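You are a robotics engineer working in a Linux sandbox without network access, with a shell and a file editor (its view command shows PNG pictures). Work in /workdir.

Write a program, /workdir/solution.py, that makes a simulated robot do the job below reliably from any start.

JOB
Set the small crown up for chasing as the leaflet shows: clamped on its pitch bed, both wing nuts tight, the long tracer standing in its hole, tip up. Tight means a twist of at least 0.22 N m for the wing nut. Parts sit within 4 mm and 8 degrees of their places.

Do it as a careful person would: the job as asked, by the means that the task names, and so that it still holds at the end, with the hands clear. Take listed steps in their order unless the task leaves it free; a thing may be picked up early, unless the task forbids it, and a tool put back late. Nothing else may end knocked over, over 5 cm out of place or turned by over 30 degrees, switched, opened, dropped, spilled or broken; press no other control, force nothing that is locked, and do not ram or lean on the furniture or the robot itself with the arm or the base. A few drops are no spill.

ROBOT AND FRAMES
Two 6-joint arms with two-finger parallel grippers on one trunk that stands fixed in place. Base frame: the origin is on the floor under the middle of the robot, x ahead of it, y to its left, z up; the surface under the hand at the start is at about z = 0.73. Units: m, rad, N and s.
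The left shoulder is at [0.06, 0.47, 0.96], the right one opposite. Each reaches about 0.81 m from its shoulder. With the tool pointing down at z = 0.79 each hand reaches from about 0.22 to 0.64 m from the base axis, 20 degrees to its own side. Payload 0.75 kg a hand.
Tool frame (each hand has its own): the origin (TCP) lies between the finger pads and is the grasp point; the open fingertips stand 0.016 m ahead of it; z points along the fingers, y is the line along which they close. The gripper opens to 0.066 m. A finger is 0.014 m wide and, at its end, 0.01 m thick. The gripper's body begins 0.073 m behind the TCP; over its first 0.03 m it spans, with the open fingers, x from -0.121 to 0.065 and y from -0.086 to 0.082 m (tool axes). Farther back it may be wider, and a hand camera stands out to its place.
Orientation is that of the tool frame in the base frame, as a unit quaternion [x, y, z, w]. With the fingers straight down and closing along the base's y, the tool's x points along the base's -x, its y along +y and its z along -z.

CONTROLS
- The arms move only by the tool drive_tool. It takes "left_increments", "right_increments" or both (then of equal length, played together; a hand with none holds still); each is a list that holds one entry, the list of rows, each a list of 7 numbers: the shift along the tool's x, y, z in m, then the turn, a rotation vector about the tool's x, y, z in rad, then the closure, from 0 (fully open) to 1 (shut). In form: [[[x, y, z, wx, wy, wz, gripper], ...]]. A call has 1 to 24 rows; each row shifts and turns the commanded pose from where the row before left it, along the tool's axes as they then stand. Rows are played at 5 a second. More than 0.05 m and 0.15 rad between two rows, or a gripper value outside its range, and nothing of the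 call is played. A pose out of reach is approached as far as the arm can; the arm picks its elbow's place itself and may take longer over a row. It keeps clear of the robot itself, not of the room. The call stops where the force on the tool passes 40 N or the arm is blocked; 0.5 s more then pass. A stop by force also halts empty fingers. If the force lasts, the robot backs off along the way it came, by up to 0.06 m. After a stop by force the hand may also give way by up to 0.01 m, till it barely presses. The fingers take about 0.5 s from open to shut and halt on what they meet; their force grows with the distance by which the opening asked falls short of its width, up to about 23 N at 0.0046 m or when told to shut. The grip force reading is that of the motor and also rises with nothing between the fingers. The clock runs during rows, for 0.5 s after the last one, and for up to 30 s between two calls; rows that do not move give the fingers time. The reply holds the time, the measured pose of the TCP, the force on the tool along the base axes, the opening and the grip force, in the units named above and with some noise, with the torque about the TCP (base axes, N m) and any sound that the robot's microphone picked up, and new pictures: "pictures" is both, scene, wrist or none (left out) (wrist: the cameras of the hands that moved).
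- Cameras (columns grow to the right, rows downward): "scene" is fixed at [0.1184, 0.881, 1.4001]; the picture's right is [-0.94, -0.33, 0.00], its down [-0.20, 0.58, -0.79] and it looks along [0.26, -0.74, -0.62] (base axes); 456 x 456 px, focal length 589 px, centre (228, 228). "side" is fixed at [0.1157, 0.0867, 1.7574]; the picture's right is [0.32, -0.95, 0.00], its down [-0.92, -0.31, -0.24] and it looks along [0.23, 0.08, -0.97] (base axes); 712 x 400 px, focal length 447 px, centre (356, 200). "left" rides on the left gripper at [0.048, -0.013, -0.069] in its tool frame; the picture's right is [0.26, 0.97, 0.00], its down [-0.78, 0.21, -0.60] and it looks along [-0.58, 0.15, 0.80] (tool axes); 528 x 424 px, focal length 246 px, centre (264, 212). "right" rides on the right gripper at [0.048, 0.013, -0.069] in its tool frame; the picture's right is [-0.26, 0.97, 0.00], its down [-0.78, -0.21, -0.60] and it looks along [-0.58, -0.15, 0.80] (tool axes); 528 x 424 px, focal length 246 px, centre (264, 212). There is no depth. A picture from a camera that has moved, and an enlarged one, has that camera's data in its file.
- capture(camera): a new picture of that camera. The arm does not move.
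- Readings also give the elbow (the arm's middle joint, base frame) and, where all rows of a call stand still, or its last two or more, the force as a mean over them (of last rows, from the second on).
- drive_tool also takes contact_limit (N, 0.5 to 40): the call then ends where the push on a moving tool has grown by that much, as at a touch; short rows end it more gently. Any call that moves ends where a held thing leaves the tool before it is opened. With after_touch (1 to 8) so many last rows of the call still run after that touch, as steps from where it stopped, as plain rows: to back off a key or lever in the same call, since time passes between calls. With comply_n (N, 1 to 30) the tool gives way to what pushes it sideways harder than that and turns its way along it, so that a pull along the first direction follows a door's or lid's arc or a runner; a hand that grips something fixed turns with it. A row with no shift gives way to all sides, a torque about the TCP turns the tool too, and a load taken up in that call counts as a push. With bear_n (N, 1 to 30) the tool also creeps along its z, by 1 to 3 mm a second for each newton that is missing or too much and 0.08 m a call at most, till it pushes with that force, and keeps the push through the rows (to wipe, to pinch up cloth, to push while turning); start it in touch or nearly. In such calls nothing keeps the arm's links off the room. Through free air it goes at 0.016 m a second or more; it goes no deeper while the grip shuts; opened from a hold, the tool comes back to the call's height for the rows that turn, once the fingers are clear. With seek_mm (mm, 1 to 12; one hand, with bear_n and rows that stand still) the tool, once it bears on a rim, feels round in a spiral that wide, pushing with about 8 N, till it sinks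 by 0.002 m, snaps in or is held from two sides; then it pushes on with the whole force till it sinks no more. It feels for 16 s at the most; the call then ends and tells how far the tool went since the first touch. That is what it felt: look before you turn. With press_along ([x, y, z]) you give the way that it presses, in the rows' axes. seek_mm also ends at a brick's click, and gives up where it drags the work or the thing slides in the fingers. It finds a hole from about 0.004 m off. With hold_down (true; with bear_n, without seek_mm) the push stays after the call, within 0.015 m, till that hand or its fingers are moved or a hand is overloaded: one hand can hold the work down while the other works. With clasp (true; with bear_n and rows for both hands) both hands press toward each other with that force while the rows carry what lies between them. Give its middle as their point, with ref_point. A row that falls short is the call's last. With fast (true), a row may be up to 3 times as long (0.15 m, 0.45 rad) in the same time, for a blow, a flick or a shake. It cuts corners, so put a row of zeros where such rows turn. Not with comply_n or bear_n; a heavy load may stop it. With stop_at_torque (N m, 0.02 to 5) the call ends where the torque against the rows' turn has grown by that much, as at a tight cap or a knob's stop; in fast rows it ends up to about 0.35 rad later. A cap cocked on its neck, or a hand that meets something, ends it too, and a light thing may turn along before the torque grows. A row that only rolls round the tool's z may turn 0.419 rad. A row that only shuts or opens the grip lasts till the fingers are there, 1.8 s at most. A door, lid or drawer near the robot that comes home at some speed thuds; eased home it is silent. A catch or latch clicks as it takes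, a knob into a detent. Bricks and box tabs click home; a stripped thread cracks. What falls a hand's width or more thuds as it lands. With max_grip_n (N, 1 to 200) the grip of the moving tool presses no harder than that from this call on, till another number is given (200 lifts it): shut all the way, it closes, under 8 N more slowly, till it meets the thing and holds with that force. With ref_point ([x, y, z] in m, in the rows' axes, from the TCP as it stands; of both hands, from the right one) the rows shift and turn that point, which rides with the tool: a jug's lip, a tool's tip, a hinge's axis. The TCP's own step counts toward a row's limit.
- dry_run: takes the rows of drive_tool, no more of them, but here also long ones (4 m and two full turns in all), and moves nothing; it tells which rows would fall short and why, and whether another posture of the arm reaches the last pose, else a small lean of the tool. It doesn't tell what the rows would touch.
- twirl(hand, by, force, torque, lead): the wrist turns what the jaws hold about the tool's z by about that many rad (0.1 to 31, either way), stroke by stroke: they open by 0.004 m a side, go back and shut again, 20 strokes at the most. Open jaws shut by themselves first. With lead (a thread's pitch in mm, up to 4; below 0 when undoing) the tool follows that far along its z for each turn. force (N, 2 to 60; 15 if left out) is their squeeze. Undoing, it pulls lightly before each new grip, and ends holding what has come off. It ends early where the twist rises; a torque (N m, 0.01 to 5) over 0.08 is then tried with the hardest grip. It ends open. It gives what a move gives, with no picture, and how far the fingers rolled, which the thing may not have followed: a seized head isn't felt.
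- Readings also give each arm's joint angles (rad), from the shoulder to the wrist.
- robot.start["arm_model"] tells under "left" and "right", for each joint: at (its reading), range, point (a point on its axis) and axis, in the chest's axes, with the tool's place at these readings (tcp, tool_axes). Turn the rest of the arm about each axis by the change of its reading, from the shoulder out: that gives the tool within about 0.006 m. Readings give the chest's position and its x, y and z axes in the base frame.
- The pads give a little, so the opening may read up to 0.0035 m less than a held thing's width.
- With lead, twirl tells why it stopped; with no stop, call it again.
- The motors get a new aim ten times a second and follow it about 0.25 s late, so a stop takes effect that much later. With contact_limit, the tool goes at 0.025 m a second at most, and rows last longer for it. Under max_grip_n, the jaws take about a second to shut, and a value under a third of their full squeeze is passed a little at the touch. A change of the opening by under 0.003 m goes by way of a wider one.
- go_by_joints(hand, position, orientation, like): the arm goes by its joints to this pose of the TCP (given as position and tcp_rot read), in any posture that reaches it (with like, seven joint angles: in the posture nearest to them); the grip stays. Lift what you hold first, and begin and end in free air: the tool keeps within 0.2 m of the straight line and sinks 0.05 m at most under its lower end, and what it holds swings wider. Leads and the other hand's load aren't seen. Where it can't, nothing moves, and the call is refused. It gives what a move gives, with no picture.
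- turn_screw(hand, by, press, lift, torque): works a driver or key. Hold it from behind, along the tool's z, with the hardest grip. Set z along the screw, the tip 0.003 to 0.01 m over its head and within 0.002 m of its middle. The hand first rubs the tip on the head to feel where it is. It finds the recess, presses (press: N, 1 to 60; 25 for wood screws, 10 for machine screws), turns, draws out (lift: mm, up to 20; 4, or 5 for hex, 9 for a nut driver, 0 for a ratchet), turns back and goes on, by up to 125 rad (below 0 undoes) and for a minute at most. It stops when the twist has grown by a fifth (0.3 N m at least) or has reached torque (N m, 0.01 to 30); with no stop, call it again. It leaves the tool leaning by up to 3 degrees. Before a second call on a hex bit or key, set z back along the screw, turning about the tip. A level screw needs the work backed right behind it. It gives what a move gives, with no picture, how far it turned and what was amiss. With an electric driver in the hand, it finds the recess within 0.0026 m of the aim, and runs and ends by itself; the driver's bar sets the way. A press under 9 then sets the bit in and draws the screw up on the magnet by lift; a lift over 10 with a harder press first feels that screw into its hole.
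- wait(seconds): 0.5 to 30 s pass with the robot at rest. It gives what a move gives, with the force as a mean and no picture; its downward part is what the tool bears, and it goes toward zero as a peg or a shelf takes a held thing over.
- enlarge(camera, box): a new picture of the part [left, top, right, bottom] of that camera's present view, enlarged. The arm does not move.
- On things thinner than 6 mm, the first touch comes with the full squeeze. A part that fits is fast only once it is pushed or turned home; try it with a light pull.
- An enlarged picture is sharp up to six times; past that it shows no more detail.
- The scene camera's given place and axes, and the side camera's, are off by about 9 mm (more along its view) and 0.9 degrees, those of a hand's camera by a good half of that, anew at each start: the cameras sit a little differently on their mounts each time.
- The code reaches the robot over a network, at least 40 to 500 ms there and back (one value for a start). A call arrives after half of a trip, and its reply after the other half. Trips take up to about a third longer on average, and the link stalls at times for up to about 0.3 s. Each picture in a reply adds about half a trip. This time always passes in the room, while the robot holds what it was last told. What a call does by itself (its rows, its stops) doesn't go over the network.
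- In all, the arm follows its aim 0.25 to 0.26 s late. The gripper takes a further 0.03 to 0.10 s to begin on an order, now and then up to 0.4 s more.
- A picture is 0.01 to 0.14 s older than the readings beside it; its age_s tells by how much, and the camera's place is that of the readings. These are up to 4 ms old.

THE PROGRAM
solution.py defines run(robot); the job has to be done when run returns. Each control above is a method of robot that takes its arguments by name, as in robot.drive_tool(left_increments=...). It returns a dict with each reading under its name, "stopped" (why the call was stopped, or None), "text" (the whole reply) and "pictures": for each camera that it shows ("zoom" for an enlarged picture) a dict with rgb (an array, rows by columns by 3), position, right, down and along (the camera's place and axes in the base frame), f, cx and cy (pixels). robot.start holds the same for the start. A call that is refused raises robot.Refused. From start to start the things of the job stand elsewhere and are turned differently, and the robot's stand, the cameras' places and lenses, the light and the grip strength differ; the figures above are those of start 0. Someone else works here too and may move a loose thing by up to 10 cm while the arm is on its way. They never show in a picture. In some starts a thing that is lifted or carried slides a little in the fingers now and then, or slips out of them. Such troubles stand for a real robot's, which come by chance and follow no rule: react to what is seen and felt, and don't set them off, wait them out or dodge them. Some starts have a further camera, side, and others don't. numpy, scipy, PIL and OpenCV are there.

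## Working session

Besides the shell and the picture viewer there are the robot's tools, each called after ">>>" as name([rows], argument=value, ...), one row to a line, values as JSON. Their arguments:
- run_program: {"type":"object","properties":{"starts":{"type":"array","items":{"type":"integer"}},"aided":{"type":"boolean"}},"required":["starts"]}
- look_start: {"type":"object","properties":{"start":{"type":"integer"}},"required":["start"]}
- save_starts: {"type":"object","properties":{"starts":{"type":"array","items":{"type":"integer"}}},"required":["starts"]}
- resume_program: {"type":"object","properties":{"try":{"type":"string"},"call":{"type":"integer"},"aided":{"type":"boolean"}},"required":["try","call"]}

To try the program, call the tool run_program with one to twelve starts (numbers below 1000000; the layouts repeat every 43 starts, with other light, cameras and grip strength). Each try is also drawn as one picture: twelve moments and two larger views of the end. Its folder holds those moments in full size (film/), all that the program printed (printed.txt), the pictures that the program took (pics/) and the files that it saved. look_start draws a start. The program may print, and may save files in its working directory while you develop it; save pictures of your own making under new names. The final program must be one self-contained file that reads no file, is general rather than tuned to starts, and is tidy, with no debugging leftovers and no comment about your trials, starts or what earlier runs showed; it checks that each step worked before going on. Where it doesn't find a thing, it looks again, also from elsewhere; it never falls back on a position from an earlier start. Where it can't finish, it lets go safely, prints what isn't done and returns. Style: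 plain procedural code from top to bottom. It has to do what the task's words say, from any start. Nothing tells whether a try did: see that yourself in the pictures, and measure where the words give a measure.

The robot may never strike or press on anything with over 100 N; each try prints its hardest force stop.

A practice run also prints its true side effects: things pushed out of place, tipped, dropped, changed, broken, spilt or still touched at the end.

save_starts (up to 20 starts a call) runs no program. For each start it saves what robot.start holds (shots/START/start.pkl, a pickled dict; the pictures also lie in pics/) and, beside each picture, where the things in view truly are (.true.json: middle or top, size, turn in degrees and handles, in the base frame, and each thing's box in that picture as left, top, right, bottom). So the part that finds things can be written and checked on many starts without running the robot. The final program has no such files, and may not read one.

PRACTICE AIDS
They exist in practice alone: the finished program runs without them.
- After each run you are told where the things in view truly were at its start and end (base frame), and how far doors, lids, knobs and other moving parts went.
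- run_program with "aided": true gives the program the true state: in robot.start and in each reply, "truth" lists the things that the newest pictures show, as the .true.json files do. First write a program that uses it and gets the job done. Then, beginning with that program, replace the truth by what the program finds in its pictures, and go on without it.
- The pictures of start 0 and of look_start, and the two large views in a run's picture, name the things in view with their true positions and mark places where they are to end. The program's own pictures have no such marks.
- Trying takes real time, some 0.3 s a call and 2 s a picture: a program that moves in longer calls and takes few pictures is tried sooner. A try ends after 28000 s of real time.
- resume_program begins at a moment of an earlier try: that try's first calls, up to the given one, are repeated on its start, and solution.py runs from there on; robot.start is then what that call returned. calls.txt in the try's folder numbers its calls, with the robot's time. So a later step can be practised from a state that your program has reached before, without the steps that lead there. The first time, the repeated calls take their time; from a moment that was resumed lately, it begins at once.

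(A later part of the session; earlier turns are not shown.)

```bash
cd /workdir; cat src/a_geometry.py src/b_things.py src/c_fit.py src/d_arm.py
```

```text
"""Sets the small crown up for chasing: bed, crown, bar, two wing nuts, tracer.

All places are kept in the work frame: the origin lies on the board under the middle of the clamp's base, y points
from the square hole toward the studs and z points up. Shapes are written in mm, everything else in m and rad.
"""
import itertools

import cv2
import numpy as np
from scipy.spatial import ConvexHull
from scipy.spatial.transform import Rotation

MM = 0.001
DEG = np.pi / 180
HANDS = ('left', 'right')
SIDE = {'left': -1, 'right': 1}
OTHER = {'left': 'right', 'right': 'left'}


# ---------------------------------------------------------------- poses

def shift(x=0.0, y=0.0, z=0.0):
    pose = np.eye(4)
    pose[:3, 3] = x, y, z
    return pose


def spin(axis, angle):
    """The turn about x, y or z (axis 0, 1 or 2)."""
    pose = np.eye(4)
    i, j = (axis + 1) % 3, (axis + 2) % 3
    pose[i, i] = pose[j, j] = np.cos(angle)
    pose[j, i] = np.sin(angle)
    pose[i, j] = -pose[j, i]
    return pose


def to_pose(six):
    """The pose of a shift and a rotation vector."""
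    pose = shift(*six[:3])
    pose[:3, :3] = cv2.Rodrigues(np.array(six[3:], float))[0]
    return pose


def to_six(pose):
    return np.r_[pose[:3, 3], Rotation.from_matrix(pose[:3, :3]).as_rotvec()]


def inv(pose):
    return np.linalg.inv(pose)


def norm(vectors):
    return np.linalg.norm(vectors, axis=-1)


def unit(vectors):
    return vectors / (norm(vectors)[..., None] + 1e-12)


def apply(pose, points):
    return np.asarray(points) @ pose[:3, :3].T + pose[:3, 3]


def nudged(pose, six):
    """The pose shifted, and turned about its own origin, along the outer axes."""
    return shift(*pose[:3, 3]) @ to_pose(six) @ shift(*-pose[:3, 3]) @ pose


def between(start, end):
    """The nudge that leads from one pose to another."""
    return np.r_[end[:3, 3] - start[:3, 3], Rotation.from_matrix(end[:3, :3] @ start[:3, :3].T).as_rotvec()]


# ---------------------------------------------------------------- shapes

def solid(points, drawn=True):
    """The convex body round these points: its faces, and its edges with the normals of the two faces at each."""
    hull = ConvexHull(np.array(points, float) * MM)
    faces = hull.equations
    i, k = np.nonzero(hull.neighbors > np.arange(len(faces))[:, None])
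    j = hull.neighbors[i, k]
    bend = (faces[i, :3] * faces[j, :3]).sum(1)
    ends = [hull.points[hull.simplices[i, (k + n) % 3]] for n in (1, 2)]
    edges = np.stack(ends + [faces[i, :3], faces[j, :3]], 1)
    keep = (bend < 0.99999) & drawn
    return dict(faces=np.unique(faces.round(7), axis=0), edges=edges[keep], sharp=bend[keep] < 0.8,
                corners=hull.points[hull.vertices])


def block(xs, ys, zs, drawn=True):
    return solid([(x, y, z) for x in xs for y in ys for z in zs], drawn)


def circle(radius, z, x=0, y=0):
    angles = np.arange(24) * 15 * DEG
    return np.c_[x + 1.006 * radius * np.cos(angles), y + 1.006 * radius * np.sin(angles), np.full(24, z)]


def lathed(profile, x=0, y=0, drawn=True):
    return solid(np.vstack([circle(radius, z, x, y) for radius, z in profile]), drawn)


def rim(loop, normal=(0, 0, 1)):
    """The rim of a hole in a face."""
    loop = np.array(loop, float) * MM
    normals = np.tile(normal, (len(loop), 1))
    return dict(faces=None, edges=np.stack([loop, np.roll(loop, -1, 0), normals, normals], 1),
                sharp=np.ones(len(loop), bool), corners=loop)


def oblong(xs, ys, z):
    return [(xs[0], ys[0], z), (xs[1], ys[0], z), (xs[1], ys[1], z), (xs[0], ys[1], z)]


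def behind(points, eye, shape, pose, margin=-0.0001):
    """Which of the points the shape hides from the eye."""
    points, eye = apply(inv(pose), points), apply(inv(pose), eye)
    hidden = np.zeros(len(points), bool)
    for part in shape:
        faces = part['faces']
        if faces is not None:
            at_point = points @ faces[:, :3].T + faces[:, 3] - margin
            at_eye = faces[:, :3] @ eye + faces[:, 3] - margin
            crossing = at_point / (at_point - at_eye + 1e-15)
            enters = np.where(at_point > 0, np.where(at_eye < 0, crossing, 2), 0).max(1)
            leaves = np.where((at_point <= 0) & (at_eye > 0), crossing, 1).min(1)
            hidden |= enters < leaves
    return hidden


def outline(shape, pose, eye, spacing):
    """Points on the edges seen from the eye, about `spacing` rad apart, each with the way across the edge."""
    near = apply(inv(pose), eye)
    edges = np.concatenate([part['edges'] for part in shape])
    sharp = np.concatenate([part['sharp'] for part in shape])
    facing = ((near - edges[:, :1]) * edges[:, 2:]).sum(2) > 0
    edges = edges[(facing[:, 0] != facing[:, 1]) | (facing.all(1) & sharp)]
    along, sight = edges[:, 1] - edges[:, 0], near - edges[:, :2].mean(1)
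    lengths = norm(np.cross(along, sight)) / (sight ** 2).sum(1) / spacing
    ends = np.r_[0, np.cumsum(lengths)]
    steps = np.arange(0.5, ends[-1], max(1, ends[-1] / 4000))
    i = np.searchsorted(ends, steps) - 1
    points = edges[i, 0] + along[i] * ((steps - ends[i]) / lengths[i])[:, None]
    across = unit(np.cross(along[i], near - points))
    across *= np.where((across * (edges[i, 2] + edges[i, 3])).sum(1) < 0, -1, 1)[:, None]
    points, across = apply(pose, points), across @ pose[:3, :3].T
    seen = ~behind(points, eye, shape, pose)
    return points[seen], across[seen]


# ---------------------------------------------------------------- the things of the job

STUDS = ((-68.0, 46.0), (68.0, 46.0))
BASE = [block((-85, 85), (-120, 120), (8.1, 31.6)),
        block((-87, 87), (-122, 122), (0, 8.1), drawn=False),
        rim(oblong((-30.6, 30.6), (-32.7, 82.8), 31.7)),
        rim(oblong((-7.4, 7.4), (-92.4, -77.6), 31.7))]
BASE += [lathed(profile, x, y) for x, y in STUDS for profile in (
    ((11.8, 31.6), (11.8, 36.4)), ((7.8, 36.4), (7.8, 103.1)), ((3.95, 103.1), (3.95, 122.3), (2.95, 123.8)))]
BED = [block((-27.8, 27.8), (-54.8, 54.8), (0.3, 29.7))]
CROWN = [lathed(profile) for profile in (
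    ((1, -47), (9, -43), (10.5, -41), (12.5, -37), (13, -35)),
    ((13, -35), (18.5, -30), (21, -22), (20.5, -14), (19, -10)),
    ((19, -10), (21.5, -7), (20, -3)),
    ((20, -3), (24.5, 2), (28.7, 13), (29, 25), (28.5, 36), (27.5, 41), (24, 47)))]
BAR = [block((-82.5, 82.5), (-12, 12), (0, 11.7)), block((-25, 25), (-10, 10), (-3, 0), drawn=False),
       rim(circle(4.5, 11.8, -68.3)), rim(circle(4.5, 11.8, 68.3))]
WING = ((8.5, 3), (18.1, 8.1), (19.1, 10.1), (20.4, 18.4), (19.4, 20.9), (16.7, 21.9), (13, 21.9), (11, 20.6), (7, 12))
NUT = [lathed(((9.35, 0), (7.4, 12.1))), rim(circle(4.35, 12.2))]
NUT += [solid([(side * r, y, z) for r, z in WING for y in (-1.9, 1.9)]) for side in (-1, 1)]
TRACER = [block((-4.9, 4.9), (-4.9, 4.9), (-47.3, 26)),
          solid(oblong((-4.9, 4.9), (-4.9, 4.9), 26) + oblong((-0.4, 0.4), (-4.6, 4.6), 47.7))]
BOARD_X, BOARD_Y, TABLE_Z = (-150, 220), (-370, 370), -15
STANDS = [block((x - 5, x + 5), (-210, -170), (0, 12)) for x in (-25, 65)]
STANDS += [block((x - 4, x + 4), (-307, -263), (0, 18)) for x in (107, 152)]
STANDS += [block((-75, -5), (y - 5, y + 5), (0, 20)) for y in (228.5, 279)]

FINGER = [[(x, y, z) for z, xs, ys in sections for x in xs for y in ys] for sections in (
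    ((16, (-1.3, 8.7), (0, 1.4)), (-28, (-19, 16), (3, 21))),
    ((-28, (-19, 16), (3, 22)), (-58, (-31, 26), (4, 27))))]
FINGERS = [[solid(np.array(piece) * (1, side, 1)) for piece in FINGER] for side in (-1, 1)]


def fingers_at(pose, gap):
    return [(shape, pose @ shift(y=side * gap / 2)) for side, shape in zip((-1, 1), FINGERS)]


# ---------------------------------------------------------------- fitting shapes to pictures

def project(view, points):
    local = apply(inv(view['camera']), points)
    depth = np.maximum(local[..., 2:], 0.001)
    return local[..., :2] / depth * view['f'] + view['centre']


def sample(image, pixels):
    pixels = pixels.astype(np.float32)
    return cv2.remap(image, pixels[..., 0], pixels[..., 1], cv2.INTER_LINEAR, borderMode=cv2.BORDER_REPLICATE)


def make_view(picture, camera):
    """A picture made ready for fitting: its brightness and two colour differences, and the camera's pose."""
    rgb = cv2.GaussianBlur(picture['rgb'].astype(np.float32), (0, 0), 0.7)
    mix = np.float32([[0.33, 0.33, 0.33], [1.2, -1.2, 0], [0.6, 0.6, -1.2]])
    return dict(rgb=rgb, tones=rgb @ mix.T, f=picture['f'], camera=camera, hiding=[],
                centre=np.array([picture['cx'], picture['cy']]) - 0.5)


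def in_sight(view, points, border=2):
    """Which of the points lie in the picture with nothing known in front of them."""
    pixels = project(view, points)
    seen = ((pixels > border) & (pixels < np.array(view['rgb'].shape[1::-1]) - border - 1)).all(1)
    for shape, pose in view['hiding']:
        seen[seen] = ~behind(points[seen], view['camera'][:3, 3], shape, pose, 0.0006)
    return seen


def edge_points(view, shape, pose, spacing=4):
    """The shape's visible edge points, their pixels, their normals there, and how a nudge moves them along these."""
    camera = view['camera']
    points, across = outline(shape, pose, camera[:3, 3], spacing / view['f'])
    seen = in_sight(view, points)
    points, across = points[seen], across[seen]
    flat = across @ camera[:3, :2]
    scale = view['f'] / ((points - camera[:3, 3]) @ camera[:3, 2]) / norm(flat)
    slopes = np.c_[across, np.cross(points - pose[:3, 3], across)] * scale[:, None]
    return project(view, points), unit(flat), slopes


def edge_peaks(view, pixels, normals, reach):
    """The places and strengths of the picture's edges within reach (px) across each edge point."""
    steps = np.arange(-reach - 1, reach + 1.1, 0.5)
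    profile = sample(view['tones'], pixels[:, None] + normals[:, None] * steps[:, None])
    change = norm(profile[:, 2:] - profile[:, :-2])
    before, here, after = change[:, :-2], change[:, 1:-1], change[:, 2:]
    peak = (here >= before) & (here > after)
    places = steps[2:-2] + peak * 0.25 * (before - after) / np.minimum(before - 2 * here + after, -1e-6)
    return places, peak * here ** 2 / (here ** 2 + 8 ** 2)


def fit(view, shape, pose, spread, reaches):
    """Moves the shape, within the covariance `spread`, onto the edges in the view.

    Returns its pose, the share of its visible edges that were found (overall, and in the worst direction), and what
    the picture tells of the pose (information).
    """
    prior, total = np.linalg.inv(spread), np.zeros(6)
    for reach in reaches:
        pixels, normals, slopes = edge_points(view, shape, pose)
        if len(pixels) < 12:
            return pose, (0.0, 0.0), np.zeros((6, 6))
        places, strengths = edge_peaks(view, pixels, normals, reach)
        step = np.zeros(6)
        for width in np.geomspace(reach / 2, max(reach / 6, 0.6), 7):
            weights = strengths * np.exp(-0.5 * ((places - (slopes @ step)[:, None]) / width) ** 2)
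            support = weights.sum(1)
            offsets = (weights * places).sum(1) / (support + 1e-9)
            support = support / (support + 0.15)
            weighted = slopes.T * support / (8 * width ** 2)
            step = np.linalg.solve(weighted @ slopes + prior, weighted @ offsets - prior @ total)
        pose, total = nudged(pose, step), total + step
    shares = np.linalg.solve(normals.T @ normals + 0.5 * np.eye(2), normals.T * support @ normals)
    return pose, (support.mean(), np.linalg.eigvals(shares).real.min()), weighted @ slopes


def best_slide(view, shape, pose, reach):
    """The slide of the shape's outline over the picture, up to `reach` px, that meets most edges, and its score."""
    if 'edges' not in view:
        dx, dy = (cv2.Sobel(view['tones'], -1, *order) / 8 for order in ((1, 0), (0, 1)))
        change = np.stack([norm(dx * np.cos(a) + dy * np.sin(a)) for a in np.arange(8) * np.pi / 8])
        aligned = (change / (change.max(0) + 1e-6)) ** 4 * change ** 2 / (change ** 2 + 8 ** 2)
        view['edges'] = np.pad([cv2.GaussianBlur(layer, (0, 0), 1.0) for layer in aligned],
                               ((0, 0), (80, 80), (80, 80)), constant_values=0.1)
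    pixels, normals, _ = edge_points(view, shape, pose)
    if len(pixels) < 8:
        return np.zeros(2), 0.0
    layers = np.round(np.arctan2(normals[:, 1], normals[:, 0]) / np.pi * 8).astype(int) % 8
    votes = sum(view['edges'][layer, v - reach:v + reach + 1, u - reach:u + reach + 1]
                for layer, (u, v) in zip(layers, np.round(pixels).astype(int) + 80)) / len(pixels)
    v, u = np.unravel_index(votes.argmax(), votes.shape)
    return np.array([u - reach, v - reach]), votes.max()


# ---------------------------------------------------------------- the arms: kinematics and calibration

UPPER, CRANK, FOREARM, WRIST = 0.3, 0.06, 0.3, 0.2
LOWEST = np.array([-2.9, -1.7, 0.52, -2.85, 0.25, -2.92])
HIGHEST = np.array([2.9, 1.22, 2.95, 2.85, 2.1, 2.92])
DOWN = np.diag([-1.0, 1, -1, 1])
# How far off may be: the six joints' zeros, the hand's camera on its mount, and the arm's foot in the work frame.
DOUBT = np.r_[0.06, 0.01, 0.01, 0.05, 0.04, 0.04, [0.006] * 3, [0.009] * 3, 0.03, 0.03, 0.006, 0.001, 0.001]
WOBBLE = np.diag([0.0004] * 3 + [0.0015] * 3) ** 2

ARMS = {}
NOW = {}


def links(hand, angles):
    """The frames of the six joints and of the tool, from the shoulder."""
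    side = SIDE[hand]
    frames = [spin(2, side * angles[0])]
    for step in (spin(1, angles[1]), shift(CRANK, 0, UPPER) @ spin(1, angles[2]),
                 shift(z=FOREARM) @ spin(2, side * angles[3]), spin(1, angles[4]), spin(2, side * angles[5]),
                 shift(z=WRIST)):
        frames.append(frames[-1] @ step)
    return frames


def solve_angles(hand, poses):
    """The joint angles that bring the tool to poses given from the shoulder; the arm is straight where too far."""
    wrist = poses[..., :3, 3] - WRIST * poses[..., :3, 2]
    upper, crank = np.hypot(UPPER, CRANK), np.arctan2(CRANK, UPPER)
    bend = np.arccos(np.clip((norm(wrist) ** 2 - upper ** 2 - FOREARM ** 2) / (2 * upper * FOREARM), -1, 1))
    heading = np.arctan2(wrist[..., 1], wrist[..., 0])
    lean = (np.arctan2(norm(wrist[..., :2]), wrist[..., 2])
            - np.arctan2(FOREARM * np.sin(bend), upper + FOREARM * np.cos(bend)))
    along = np.stack([np.sin(lean + bend) * np.cos(heading), np.sin(lean + bend) * np.sin(heading),
                      np.cos(lean + bend)], -1)
    across = np.stack([-np.sin(heading), np.cos(heading), 0 * heading], -1)
    rest = np.stack([np.cross(across, along), across, along], -2) @ poses[..., :3, :3]
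    side = SIDE[hand]
    return np.stack([side * heading, lean - crank, bend + crank, side * np.arctan2(rest[..., 1, 2], rest[..., 0, 2]),
                     np.arccos(np.clip(rest[..., 2, 2], -1, 1)), side * np.arctan2(rest[..., 2, 1], -rest[..., 2, 0])],
                    -1)


def read_angles(hand):
    return np.array(NOW[hand + '_joint angles'])[[0, 1, 3, 4, 5, 6]]


def read_tool(hand):
    """The tool's pose as the motors tell it, from the shoulder."""
    pose = shift(*(NOW[hand + '_position'] - ARMS[hand]['shoulder']))
    pose[:3, :3] = Rotation.from_quat(NOW[hand + '_tcp_rot']).as_matrix()
    return pose


def read_camera(hand, picture):
    pose = shift(*(picture['position'] - ARMS[hand]['shoulder']))
    pose[:3, :3] = Rotation.from_matrix(np.array([picture[k] for k in ('right', 'down', 'along')]).T).as_matrix()
    return pose


def foot(hand, errors):
    return nudged(ARMS[hand]['foot'], np.r_[errors[12:], 0])


def heading(hand, place):
    """The way from the arm's shoulder to a place, as an angle in the work frame."""
    x, y = np.asarray(place)[:2] - ARMS[hand]['foot'][:2, 3]
    return np.arctan2(y, x)


def true_tool(hand, angles):
    """Where the tool truly is, in the work frame, when the joints read these angles."""
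    errors = ARMS[hand]['errors']
    return foot(hand, errors) @ links(hand, angles + errors[:6])[-1]


def tool(hand):
    angles = read_angles(hand)
    return true_tool(hand, angles) @ inv(links(hand, angles)[-1]) @ read_tool(hand)


def angles_for(hand, poses):
    """The joint readings at which the tool truly has these poses in the work frame."""
    errors = ARMS[hand]['errors']
    return solve_angles(hand, inv(foot(hand, errors)) @ poses) - errors[:6]


def in_range(angles):
    return ((angles > LOWEST) & (angles < HIGHEST)).all(-1)


def mount(hand):
    """The hand's camera in the tool's frame."""
    return ARMS[hand]['mount'] @ to_pose(ARMS[hand]['errors'][6:12])


def true_camera(hand, shot, errors):
    """The camera's true pose for a shot: the joint readings, and the camera as read in the tool's frame at them."""
    angles, camera = shot
    return foot(hand, errors) @ links(hand, angles + errors[:6])[-1] @ camera @ to_pose(errors[6:12])


def camera_slopes(hand, shot):
    """The camera's pose, and how each of the arm's errors moves it, as a motion about the work frame's origin."""
    errors = ARMS[hand]['errors']
    camera = true_camera(hand, shot, errors)
    moves = [true_camera(hand, shot, errors + step) @ inv(camera) for step in np.eye(len(errors)) * 1e-6]
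    return camera, np.array([[*move[:3, 3], move[2, 1], move[0, 2], move[1, 0]] for move in moves]).T / 1e-6


def learn_errors(hand):
    """Finds the arm's errors from all its sightings of the base."""
    arm = ARMS[hand]
    for turn in range(2):
        information, pull = np.diag(DOUBT ** -2), -arm['errors'] / DOUBT ** 2
        for shot, seen, weight in arm['sightings']:
            camera, slopes = camera_slopes(hand, shot)
            miss = to_six(seen @ inv(camera))
            if turn:
                weight = weight / (1 + (miss @ weight @ miss / 25) ** 2)
            information, pull = information + slopes.T @ weight @ slopes, pull + slopes.T @ weight @ miss
        arm['spread'] = np.linalg.inv(information)
        arm['errors'] = arm['errors'] + arm['spread'] @ pull


def note_sighting(hand, shot, seen, information):
    weight = np.linalg.inv(np.linalg.inv(information + 1e-3 * np.eye(6)) + WOBBLE)
    sightings = ARMS[hand]['sightings']
    sightings.append((shot, seen, weight))
    del sightings[12:-12]
    learn_errors(hand)


def set_up_arms(start):
    NOW.update(start)
    for hand in HANDS:
        ARMS[hand] = arm = dict(shoulder=start['chest position'] + np.array([0.06, -0.47 * SIDE[hand], 0]),
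                                errors=np.zeros(len(DOUBT)), spread=np.diag(DOUBT ** 2), sightings=[],
                                grip=0.0, held=None, trim=np.zeros(6), adrift=True)
        arm['foot'] = shift(*arm['shoulder'])
        arm['aim'] = read_tool(hand)
        arm['mount'] = inv(read_tool(hand)) @ read_camera(hand, start['pictures'][hand])
```

```bash
cd /workdir; cat src/e_room.py src/f_move.py src/g_look.py
```

```text
# ---------------------------------------------------------------- keeping clear

ROOM = [block(BOARD_X, BOARD_Y, (-60, 0)), block((-150, 700), (-900, 900), (-90, TABLE_Z)),
        block((-150, 700), (440, 900), (-90, 130)),
        solid([(x, y, z) for x, z in ((228, TABLE_Z), (360, 250), (450, TABLE_Z)) for y in (-300, 300)])]
ROUND_STUDS = [lathed(((7.5, 103), (7.5, 123.8)), x, y) for x, y in STUDS]
TRUNK = [solid([(x, y, z) for x, z in ((0, 600), (170, 600), (170, 865), (150, 930), (100, 960), (0, 960))
                for y in (-700, 700)])]
TRUNK += [block((0, 135), (y - 100, y + 100), (900, 1050)) for y in (-470, 470)]
THINGS = {}
# The bench's frame is the work frame as it was before anything moved the clamp.
PLACES = {'bench': np.eye(4)}


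def skin(corners, spacing):
    """Points all over the six-sided body with these eight corners (mm)."""
    corners = np.array(corners, float).reshape(2, 2, 2, 3)
    counts = [int(norm(np.diff(corners, axis=axis)).max() / spacing) + 2 for axis in range(3)]
    shares = [np.linspace((1, 0), (0, 1), count) for count in counts]
    points = np.einsum('ai,bj,ck,ijkd->abcd', *shares, corners)
    outer = np.ones(counts, bool)
    outer[1:-1, 1:-1, 1:-1] = False
    return points[outer] * MM


def box_skin(xs, ys, zs, spacing=14):
    return skin([(x, y, z) for x in xs for y in ys for z in zs], spacing)


FINGER_SKIN = np.vstack([skin([(x, y, z) for z, xs, ys in ((16, (-7, 7), (0, 10)), (-28, (-19, 16), (0, 21)))
                               for x in xs for y in ys], 8), skin(FINGER[1], 8)])
BODY_SKIN = np.vstack([box_skin((-25, 25), (-86, 86), (-88, -72), 11), box_skin((-32, 32), (-86, 86), (-135, -88), 12),
                       box_skin((-35, 35), (-35, 35), (-235, -135), 24), box_skin((25, 65), (-26, 26), (-92, -66), 11),
                       box_skin((-121, -35), (-32, 32), (-150, -88))])


def hand_skin(gap):
    return np.vstack([BODY_SKIN, FINGER_SKIN + (0, gap / 2, 0), FINGER_SKIN * (1, -1, 1) - (0, gap / 2, 0)])


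def shape_skin(shape):
    """Points on a thing's outside: its corners, and more along its long edges."""
    points = [part['corners'][::1 + len(part['corners']) // 40] for part in shape if part['faces'] is not None]
    for edge in np.concatenate([part['edges'] for part in shape]):
        if norm(edge[1] - edge[0]) > 0.02:
            points.append(np.linspace(edge[0], edge[1], int(norm(edge[1] - edge[0]) / 0.008)))
    return np.vstack(points)


def obstacles(but=None):
    """The convex parts of all that stands about, each with its box in the work frame."""
    bodies = [(BASE + ROUND_STUDS, np.eye(4)), (ROOM + STANDS, PLACES['bench']),
              (TRUNK, ARMS['left']['foot'] @ shift(*-ARMS['left']['shoulder']))]
    bodies += [(thing['shape'], thing['pose']) for thing in THINGS.values()
               if thing is not but and thing['pose'] is not None]
    return [part for shape, pose in bodies for part in placed_parts(shape, pose)]


def placed_parts(shape, pose):
    corners = [(part['faces'], apply(pose, part['corners'])) for part in shape if part['faces'] is not None]
    return [(faces @ inv(pose), points.min(0), points.max(0)) for faces, points in corners]


def clearance(points, parts, enough=0.03):
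    """How near the points come to the parts, up to `enough`."""
    low, high, nearest = points.min(0) - enough, points.max(0) + enough, enough
    for faces, part_low, part_high in parts:
        if (part_low < high).all() and (part_high > low).all():
            near = points[((points > part_low - enough) & (points < part_high + enough)).all(1)]
            if len(near):
                nearest = min(nearest, (near @ faces[:, :3].T + faces[:, 3]).max(1).min())
    return nearest


def moving_skin(hand):
    """The hand as it is now, with what it holds."""
    held = ARMS[hand]['held']
    points = hand_skin(NOW[hand + '_finger_gap'])
    return points if held is None else np.vstack([points, apply(held['in_hand'], shape_skin(held['shape']))])


# ---------------------------------------------------------------- moving

ROBOT = {}


def call(control, **arguments):
    reply = getattr(ROBOT['robot'], control)(**arguments)
    NOW.update(reply)
    return reply


def grip_for(gap):
    return float(np.clip(1 - gap / 0.066, 0, 1))


def play(hand, aims, rest=0, **options):
    """Leads the commanded pose through the aims, a row each; tells whether the arm went all the way."""
    arm = ARMS[hand]
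    aims = [arm['aim'], *aims]
    rows = [[*to_six(inv(start) @ end).tolist(), arm['grip']] for start, end in zip(aims, aims[1:])]
    rows += [[0, 0, 0, 0, 0, 0, arm['grip']]] * rest
    for first in range(0, len(rows), 24):
        reply = call('drive_tool', **{hand + '_increments': [rows[first:first + 24]]}, **options)
        if reply['stopped'] or 'out of reach' in reply['text']:
            arm.update(aim=read_tool(hand), adrift=True)
            return False
    arm['aim'] = aims[-1]
    return True


def tie_aim(hand):
    """Makes the robot's commanded pose the same as the one noted here again, after a stop has left that in doubt."""
    arm = ARMS[hand]
    if arm['adrift']:
        try:
            call('go_by_joints', hand=hand, position=(arm['aim'][:3, 3] + arm['shoulder']).tolist(),
                 orientation=Rotation.from_matrix(arm['aim'][:3, :3]).as_quat().tolist(),
                 like=NOW[hand + '_joint angles'])
            arm['adrift'] = False
        except ROBOT['robot'].Refused:
            pass


def set_grip(hand, grip, **options):
    ARMS[hand]['grip'] = grip
    return play(hand, [], rest=1, **options)


def play_angles(hand, waypoints, stride=0.04, turn=0.14, **options):
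    """Leads the commanded joint angles through the waypoints, in rows no longer than a stride and a turn."""
    aims, start = [], solve_angles(hand, ARMS[hand]['aim'])
    for end in waypoints:
        count = 1
        while True:
            poses = [links(hand, angles)[-1] for angles in np.linspace(start, end, count + 1)]
            steps = np.array([between(a, b) for a, b in zip(poses, poses[1:])])
            excess = max(norm(steps[:, :3]).max() / stride, norm(steps[:, 3:]).max() / turn,
                         np.abs(end - start).max() / count / 0.2)
            if excess <= 1:
                break
            count = max(count + 1, int(count * excess))
        aims += poses[1:]
        start = end
    return play(hand, aims, **options)


def dead_band(hand, angles):
    """The middle and half width of the band by which each joint's command leads its reading, for sag and friction."""
    reach = norm((links(hand, angles)[5] @ shift(z=0.06))[:2, 3])
    middle = np.array([0, 9 - 38 * reach, 2, 0, -3.5, 0]) * MM + ARMS[hand]['trim']
    return middle, np.array([4, 30 * reach - 2, 7, 2.5, 2.5, 4]) * MM


def follow(hand, waypoints, learn=True, **options):
    """Takes the joints' readings through the waypoints, commanding as much beyond each as friction holds them back."""
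    arm = ARMS[hand]
    start = at = solve_angles(hand, read_tool(hand))
    lead, commands = solve_angles(hand, arm['aim']) - at, []
    for angles in waypoints:
        middle, half = dead_band(hand, angles)
        change = angles - at
        way = np.sign(change) * (np.abs(change) > 0.0008)
        edge = middle + way * half * np.where(np.abs(change) > 0.02, 1, 0.75)
        short = ((edge - lead) * way > 0) | (np.abs(change) > 0.02)
        lead, at = np.where(short, edge, lead), angles
        commands.append(np.maximum(angles + lead, LOWEST - 0.1))
    went = play_angles(hand, commands, **options)
    if went and learn:
        at = solve_angles(hand, read_tool(hand))
        moved = ((at - start) * way > 0.003) | (np.abs(change) > 0.02)
        arm['trim'] = np.clip(arm['trim'] + 0.4 * moved * (commands[-1] - at - middle - way * half), -0.05, 0.05)
    return went


def slide(hand, goal, stride=0.012, **options):
    """Moves the tool along a straight line."""
    start = tool(hand)
    way = between(start, goal)
    count = int(max(norm(way[:3]) / stride, norm(way[3:]) / 0.1)) + 1
    poses = np.array([nudged(start, way * share) for share in np.arange(1, count + 1) / count])
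    return follow(hand, angles_for(hand, poses), **options)


def relax(hand):
    """Puts the joints' commands in the middle of their friction, so that the arm does not creep from where it is."""
    angles = solve_angles(hand, read_tool(hand))
    play_angles(hand, [angles + dead_band(hand, angles)[0]])


def swung(aim, turn):
    """The commanded pose turned at the wrist, whose joints follow small steps far better than those of the arm."""
    return aim @ shift(z=-WRIST) @ to_pose([0, 0, 0, *turn]) @ shift(z=WRIST)


def swing_for(hand, goal, point):
    """The turn at the wrist that brings a point of the tool over its place, and how far that turn lifts the point."""
    now = tool(hand)
    moves = np.cross(now[:3, :2].T, apply(now, point) - apply(now, (0, 0, -WRIST))).T
    miss = apply(goal, point) - apply(now, point)
    turn = np.r_[0.85 * np.linalg.solve(moves[:2], miss[:2]), 0.6 * between(now, goal)[3:] @ now[:3, 2]]
    turn = np.clip(turn, -0.025, 0.025)
    return turn, moves[2] @ turn[:2]


def wiggle(hand):
    """Leads the fingertips round a small circle, so that a part that presses on a rim finds its way in."""
    aim, angles = ARMS[hand]['aim'], np.arange(0, 541, 60) * DEG
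    play(hand, [swung(aim, (0.012 * np.cos(angle), 0.012 * np.sin(angle), 0)) for angle in angles] + [aim])


def lower(hand, goal, point, guided=0.0, wiggle_over=np.inf):
    """Sinks to a pose in short steps, the wrist keeping a point over its place but for the last, guided stretch.

    It ends there, or where the tool presses on something; returns how far above its place the point stays.
    """
    lag, drags, wiggles = 0.0, [], 2
    for _ in range(40):
        at = apply(tool(hand), point)
        miss = apply(goal, point) - at
        push = NOW[hand + '_force'][2] - (max(np.median(drags), 0) if drags else 3)
        stalled = lag > 0.03 or (lag > 0.003 and push > 4.5) or (lag > 0 and push > 10)
        if miss[2] > -0.0008 or (stalled and not (wiggles and wiggle_over < -miss[2] < guided + 0.008)):
            break
        if stalled:
            wiggles -= 1
            wiggle(hand)
            lag = max(lag - (at - apply(tool(hand), point))[2], 0)
            continue
        step = np.clip(-miss[2], 0.0015, 0.003)
        turn, lift = swing_for(hand, goal, point) if -miss[2] > guided else (np.zeros(3), 0.0)
        if not play(hand, [raised(hand, swung(ARMS[hand]['aim'], turn), -max(step + lift, step / 2))]):
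            lag = 0.0
            break
        sunk = at[2] - apply(tool(hand), point)[2]
        lag = lag + step - sunk if sunk < 0.4 * step else 0.0
        if lag == 0:
            drags.append(NOW[hand + '_force'][2])
    height = (apply(tool(hand), point) - apply(goal, point))[2]
    if lag > 0.003:
        play(hand, [raised(hand, ARMS[hand]['aim'], lag - 0.001)])
    return height


def raised(hand, aim, by):
    """The commanded pose shifted so that the tool truly goes straight up."""
    return shift(*(read_tool(hand) @ inv(tool(hand)))[:3, 2] * by) @ aim


def roll(hand, angle, step=0.41, **options):
    """Turns the wrist alone, till its joint is commanded to this angle about the tool's z."""
    aim = ARMS[hand]['aim']
    by = angle - SIDE[hand] * solve_angles(hand, aim)[5]
    count = int(abs(by) / step) + 1
    return play(hand, [aim @ spin(2, by * (k + 1) / count) for k in range(count)], **options)


def route(hand, goal):
    """Joint waypoints to the goal angles that keep the hand and its load clear, rising no more than needed.

    Where the hand is too cramped for that, it draws back along its fingers first.
    """
    here, points, parts = read_angles(hand), moving_skin(hand), obstacles()

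    def room(angles):
        return clearance(apply(true_tool(hand, angles), points), parts)

    def least(angles):
        return min(room(angles), 0.018) - 0.003

    def free(begin, end, margin):
        count = int(np.abs(end - begin) @ (0.6, 0.6, 0.5, 0.25, 0.25, 0.13) / 0.015) + 3
        return all(room(angles) > margin for angles in np.linspace(begin, end, count)[1:-1])

    rise = np.array([0, -1, 0, 0, 0, 0])
    for back in (0, 0.025, 0.05):
        start = angles_for(hand, true_tool(hand, here) @ shift(z=-back)) if back else here
        if back and not (in_range(start) and free(here, start, least(here))):
            break
        begin = [start] * (back > 0)
        if free(start, goal, min(least(start), least(goal)) if np.abs(goal - start).max() < 0.3 else 0.018):
            return begin + [goal]
        for height in (0.05, 0.1, 0.16, 0.24, 0.33, 0.45, 0.6):
            for up, down in ((height, 0), (0, height), (height, height / 3), (height / 3, height), (height, height)):
                first, second = start + up * rise, goal + down * rise
                if free(first, second, 0.02) and free(start, first, least(start)) and free(second, goal, least(goal)):
                    return begin + [first] * (up > 0) + [second] * (down > 0) + [goal]
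    return None


def travel(hand, goal, **options):
    """Takes the tool to a pose by a clear way; tells whether it got there."""
    angles = angles_for(hand, goal)
    waypoints = route(hand, angles) if in_range(angles) else None
    if waypoints is None:
        return False
    tie_aim(hand)
    stride = 0.04 if ARMS[hand]['held'] is None else 0.025
    return follow(hand, waypoints, stride=stride, rest=1, **options)


def park(hand):
    """Puts the arm up and out of the way, on its own side."""
    angles = np.array([0.15, -0.35, 1.95, 0, 1.45, 0.15])
    if np.abs(read_angles(hand) - angles)[:3].max() > 0.1:
        travel(hand, true_tool(hand, angles))


# ---------------------------------------------------------------- looking

# Colours against the board's, as the middle and half width of redness, yellowness and log brightness.
COLOURS = {'red': ((0.52, -0.25, -0.3), (0.19, 0.2, 1.2)), 'wood': ((0.205, 0.155, 0.15), (0.07, 0.075, 1.0)),
           'brass': ((0.25, 0.72, -0.3), (0.32, 0.47, 1.4)), 'silver': ((0.05, 0.08, 0.7), (0.07, 0.085, 1.0)),
           'pitch': ((0.05, 0.04, -1.1), (0.055, 0.075, 1.15)), 'steel': ((0.045, 0.095, -0.3), (0.07, 0.08, 0.9))}


def log_colour(rgb):
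    red, green, blue = np.moveaxis(np.log(rgb + 8), -1, 0)
    return np.stack([red - green, 2 * green - red - blue, (red + green + blue) / 3], -1)


def likeness(view, colour, pixels):
    """How well these pixels agree with a colour; an overexposed channel is taken to be as bright as that asks for."""
    middle, width = COLOURS[colour]
    redness, yellowness, _ = view['board'] + middle
    rgb = sample(view['rgb'], pixels)
    burnt = (rgb > 246) & ((rgb[..., 2:] <= 246) | (colour == 'silver'))
    for channel, step in ((1, redness + yellowness), (0, redness)):
        expected = (rgb[..., channel + 1] + 8) * np.exp(step) - 8
        rgb[..., channel] = np.maximum(rgb[..., channel], expected * burnt[..., channel])
    return np.exp(-(((log_colour(rgb) - view['board'] - middle) / width) ** 4).sum(-1))


def grid(xs, ys, z, spacing):
    x, y = np.meshgrid(np.arange(*xs, spacing), np.arange(*ys, spacing), indexing='ij')
    return np.stack([x, y, np.full(x.shape, z)], -1)


def balance(hand, view):
    """Notes the board's colour in this view, or keeps the last one where little of the board is seen."""
    points = apply(PLACES['bench'], grid((-0.14, 0.21), (-0.36, 0.36), 0, 0.008).reshape(-1, 3))
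    points = points[in_sight(past(view), points)]
    board = ARMS[hand].setdefault('board', np.array([-0.025, 0.015, 4.83]))
    if len(points) > 30:
        colours = log_colour(sample(view['rgb'], project(view, points)[None]))[0]
        for width in ((0.1, 0.12, 0.6), (0.03, 0.04, 0.5)):
            near = colours[(np.abs(colours - board) < width).all(1)]
            board = np.median(near, 0) if len(near) > 25 else board
    ARMS[hand]['board'] = view['board'] = board


def aim_view(hand, view):
    """Gives the view its camera's true pose, and the fingers that hide part of it."""
    view['camera'] = true_camera(hand, view['shot'], ARMS[hand]['errors'])
    view['tool'] = view['camera'] @ inv(mount(hand))
    view['hiding'] = fingers_at(view['tool'], NOW[hand + '_finger_gap'])


def read_view(hand, picture):
    view, angles = make_view(picture, None), read_angles(hand)
    view['shot'] = angles, inv(links(hand, angles)[-1]) @ read_camera(hand, picture)
    aim_view(hand, view)
    balance(hand, view)
    return view


def past(view, but=None):
    """The view with the base and the known things added to what hides part of it."""
    bodies = [] if but is BASE else [(BASE, np.eye(4))]
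    for thing in THINGS.values():
        if thing is not but and thing['pose'] is not None:
            bodies.append((thing['shape'], thing['pose']))
    for hand in HANDS:
        held = ARMS[hand]['held']
        if held is not None and held is not but:
            bodies.append((held['shape'], tool(hand) @ held['in_hand']))
    return dict(view, hiding=view['hiding'] + bodies)


def sight_base(hand, view):
    """Fits the base in the view and learns the arm's errors from it; tells whether the base was found."""
    camera, slopes = camera_slopes(hand, view['shot'])
    spread = slopes @ ARMS[hand]['spread'] @ slopes.T + 4 * WOBBLE
    seen = past(view, BASE)
    pixels, _, moves = edge_points(seen, BASE, np.eye(4))
    if len(pixels) < 100:
        return False
    doubt = np.sqrt(((moves @ spread) * moves).sum(1).mean())
    fits = []
    for roll in ((-3, 0, 3) if doubt > 4 else (0,)):
        base = camera @ spin(2, roll * DEG) @ inv(camera)
        if doubt > 2:
            du, dv = best_slide(seen, BASE, base, int(min(4 * doubt, 60)))[0] * 0.85 / view['f']
            base = camera @ to_pose([0, 0, 0, -dv, du, 0]) @ inv(camera) @ base
        fits.append(fit(seen, BASE, base, spread, (12, 6, 4, 3) if doubt > 2 else (6, 3, 3)))
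    base, (share, _), information = max(fits, key=lambda found: found[1])
    if share < 0.62:
        return False
    note_sighting(hand, view['shot'], inv(base) @ camera, information)
    aim_view(hand, view)
    balance(hand, view)
    return True


def snap(hand):
    """A view from where the hand is."""
    return read_view(hand, call('capture', camera=hand)['pictures'][hand])


def close_up(hand, view, points, most=4):
    """An enlarged view of these points, if that is worth a picture."""
    size = np.array(view['rgb'].shape[1::-1])
    pixels = project(view, points)
    zoom = min(most, *(size / (np.ptp(pixels, axis=0) + 24)))
    if zoom < 1.5:
        return view
    corner = np.clip((pixels.min(0) + pixels.max(0) - size / zoom) / 2, 0, size - size / zoom)
    box = [int(side) for side in (*corner, *(corner + size / zoom))]
    return read_view(hand, call('enlarge', camera=hand, box=box)['pictures']['zoom'])


def view_pose(hand, target, distance, roll=None, lean=0.0, swing=0.0, above=0.02):
    """The tool pose, of those that are reached and clear, that best sees the target from this far.

    Roll is the tool's heading in the work frame; lean and swing tip it away from the shoulder and across that way.
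    """
    out = heading(hand, target)
    rolls = out + np.arange(-150, 151, 30) * DEG if roll is None else roll + np.array([0, -20, 20, -40, 40]) * DEG
    sight = apply(mount(hand), distance * np.array([0, -np.sin(21 * DEG), np.cos(21 * DEG)]))
    poses, costs = [], []
    for extra in np.arange(-10, 51, 6) * DEG:
        for turn in rolls:
            pose = spin(2, out) @ spin(1, -lean - extra) @ spin(0, swing) @ spin(2, turn - out) @ DOWN
            poses.append(shift(*target) @ pose @ shift(*-sight))
            costs.append(2 * abs(extra) + (0 if roll is None else abs(turn - roll)))
    angles = angles_for(hand, np.array(poses))
    costs = costs + 0.1 * np.abs(angles - read_angles(hand)).max(1)
    points, parts = moving_skin(hand), obstacles()
    for k in np.argsort(costs):
        if in_range(angles[k]) and clearance(apply(poses[k], points), parts, above) >= above:
            return poses[k]
    return None


def look(hand, target, distance, **options):
    """Goes to look at a point and returns the view, or None where the arm cannot."""
    pose = view_pose(hand, np.asarray(target, float), distance, **options)
    if pose is None or not travel(hand, pose):
        return None
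    return snap(hand)


def spot_base(views, floor):
    """The base's rough pose, from where the views show its red wood near the floor pose; None if they do not."""
    plane = apply(floor, grid((-0.35, 0.35), (-0.6, 0.6), 0.031, 0.005))
    red = np.zeros(plane.shape[:2], np.float32)
    for view in views:
        seen = in_sight(view, plane.reshape(-1, 3)).reshape(red.shape)
        red += seen * (2 * likeness(view, 'red', project(view, plane)) - 1)
    around = grid((-0.17, 0.171), (-0.17, 0.171), 0, 0.005)
    best = (0.3, None)
    for yaw in np.arange(-90, 90, 3) * DEG:
        outside = (np.abs(apply(spin(2, -yaw), around))[..., :2] - (0.085, 0.12)).max(-1)
        kernel = np.where(outside < 0, 1.0, np.where(outside < 0.025, -0.5, 0))
        votes = cv2.filter2D(red, -1, kernel / np.abs(kernel).sum(), borderType=cv2.BORDER_CONSTANT)
        if votes.max() > best[0]:
            x, y, _ = plane.reshape(-1, 3)[votes.argmax()]
            best = (votes.max(), shift(x, y, floor[2, 3]) @ spin(2, yaw))
    return best[1]


def find_base(start):
    """Looks for the base, sweeping the arms over the table if need be, and makes its frame the work frame."""
    views = [read_view(hand, start['pictures'][hand]) for hand in HANDS]
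    for hand, turn in ((None, 0), ('left', 0.6), ('right', 0.6), ('left', 1.0), ('right', 1.0), ('left', 0.2)):
        if hand:
            park(OTHER[hand])
            tie_aim(hand)
            follow(hand, [np.array([turn, 0.2, 1.35, 0, 1.45, 0])], rest=1)
            views.append(snap(hand))
        base = spot_base(views, shift(0.45, 0, 0.7445))
        if base is not None:
            for arm in ARMS.values():
                arm['foot'] = inv(base) @ arm['foot']
            return True
    return False


def calibrate(hand):
    """Learns the arm's errors by looking at the base from many sides; tells whether they are known well enough."""
    arm = ARMS[hand]
    park(OTHER[hand])
    for distance, roll, lean, swing in ((0.36, 0, 0, 0), (0.33, 70, 0, 12), (0.27, 130, 15, 25), (0.26, 10, 35, 0),
                                        (0.27, -130, 15, -25), (0.3, -70, 0, -12), (0.22, 0, 0, 0),
                                        (0.33, 40, 20, -20), (0.33, -40, 20, 20), (0.3, 100, 0, 0), (0.3, -100, 0, 0)):
        view = look(hand, (0, 0.015, 0.04), distance, roll=heading(hand, (0, 0)) + roll * DEG, lean=lean * DEG,
                    swing=swing * DEG, above=0.05)
        base = None if view is None or arm['sightings'] else spot_base([view], np.eye(4))
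        if base is not None:
            arm['foot'] = inv(base) @ arm['foot']
            aim_view(hand, view)
        if view is not None:
            sight_base(hand, view)
        if len(arm['sightings']) >= 7:
            break
    return len(arm['sightings']) >= 4
```

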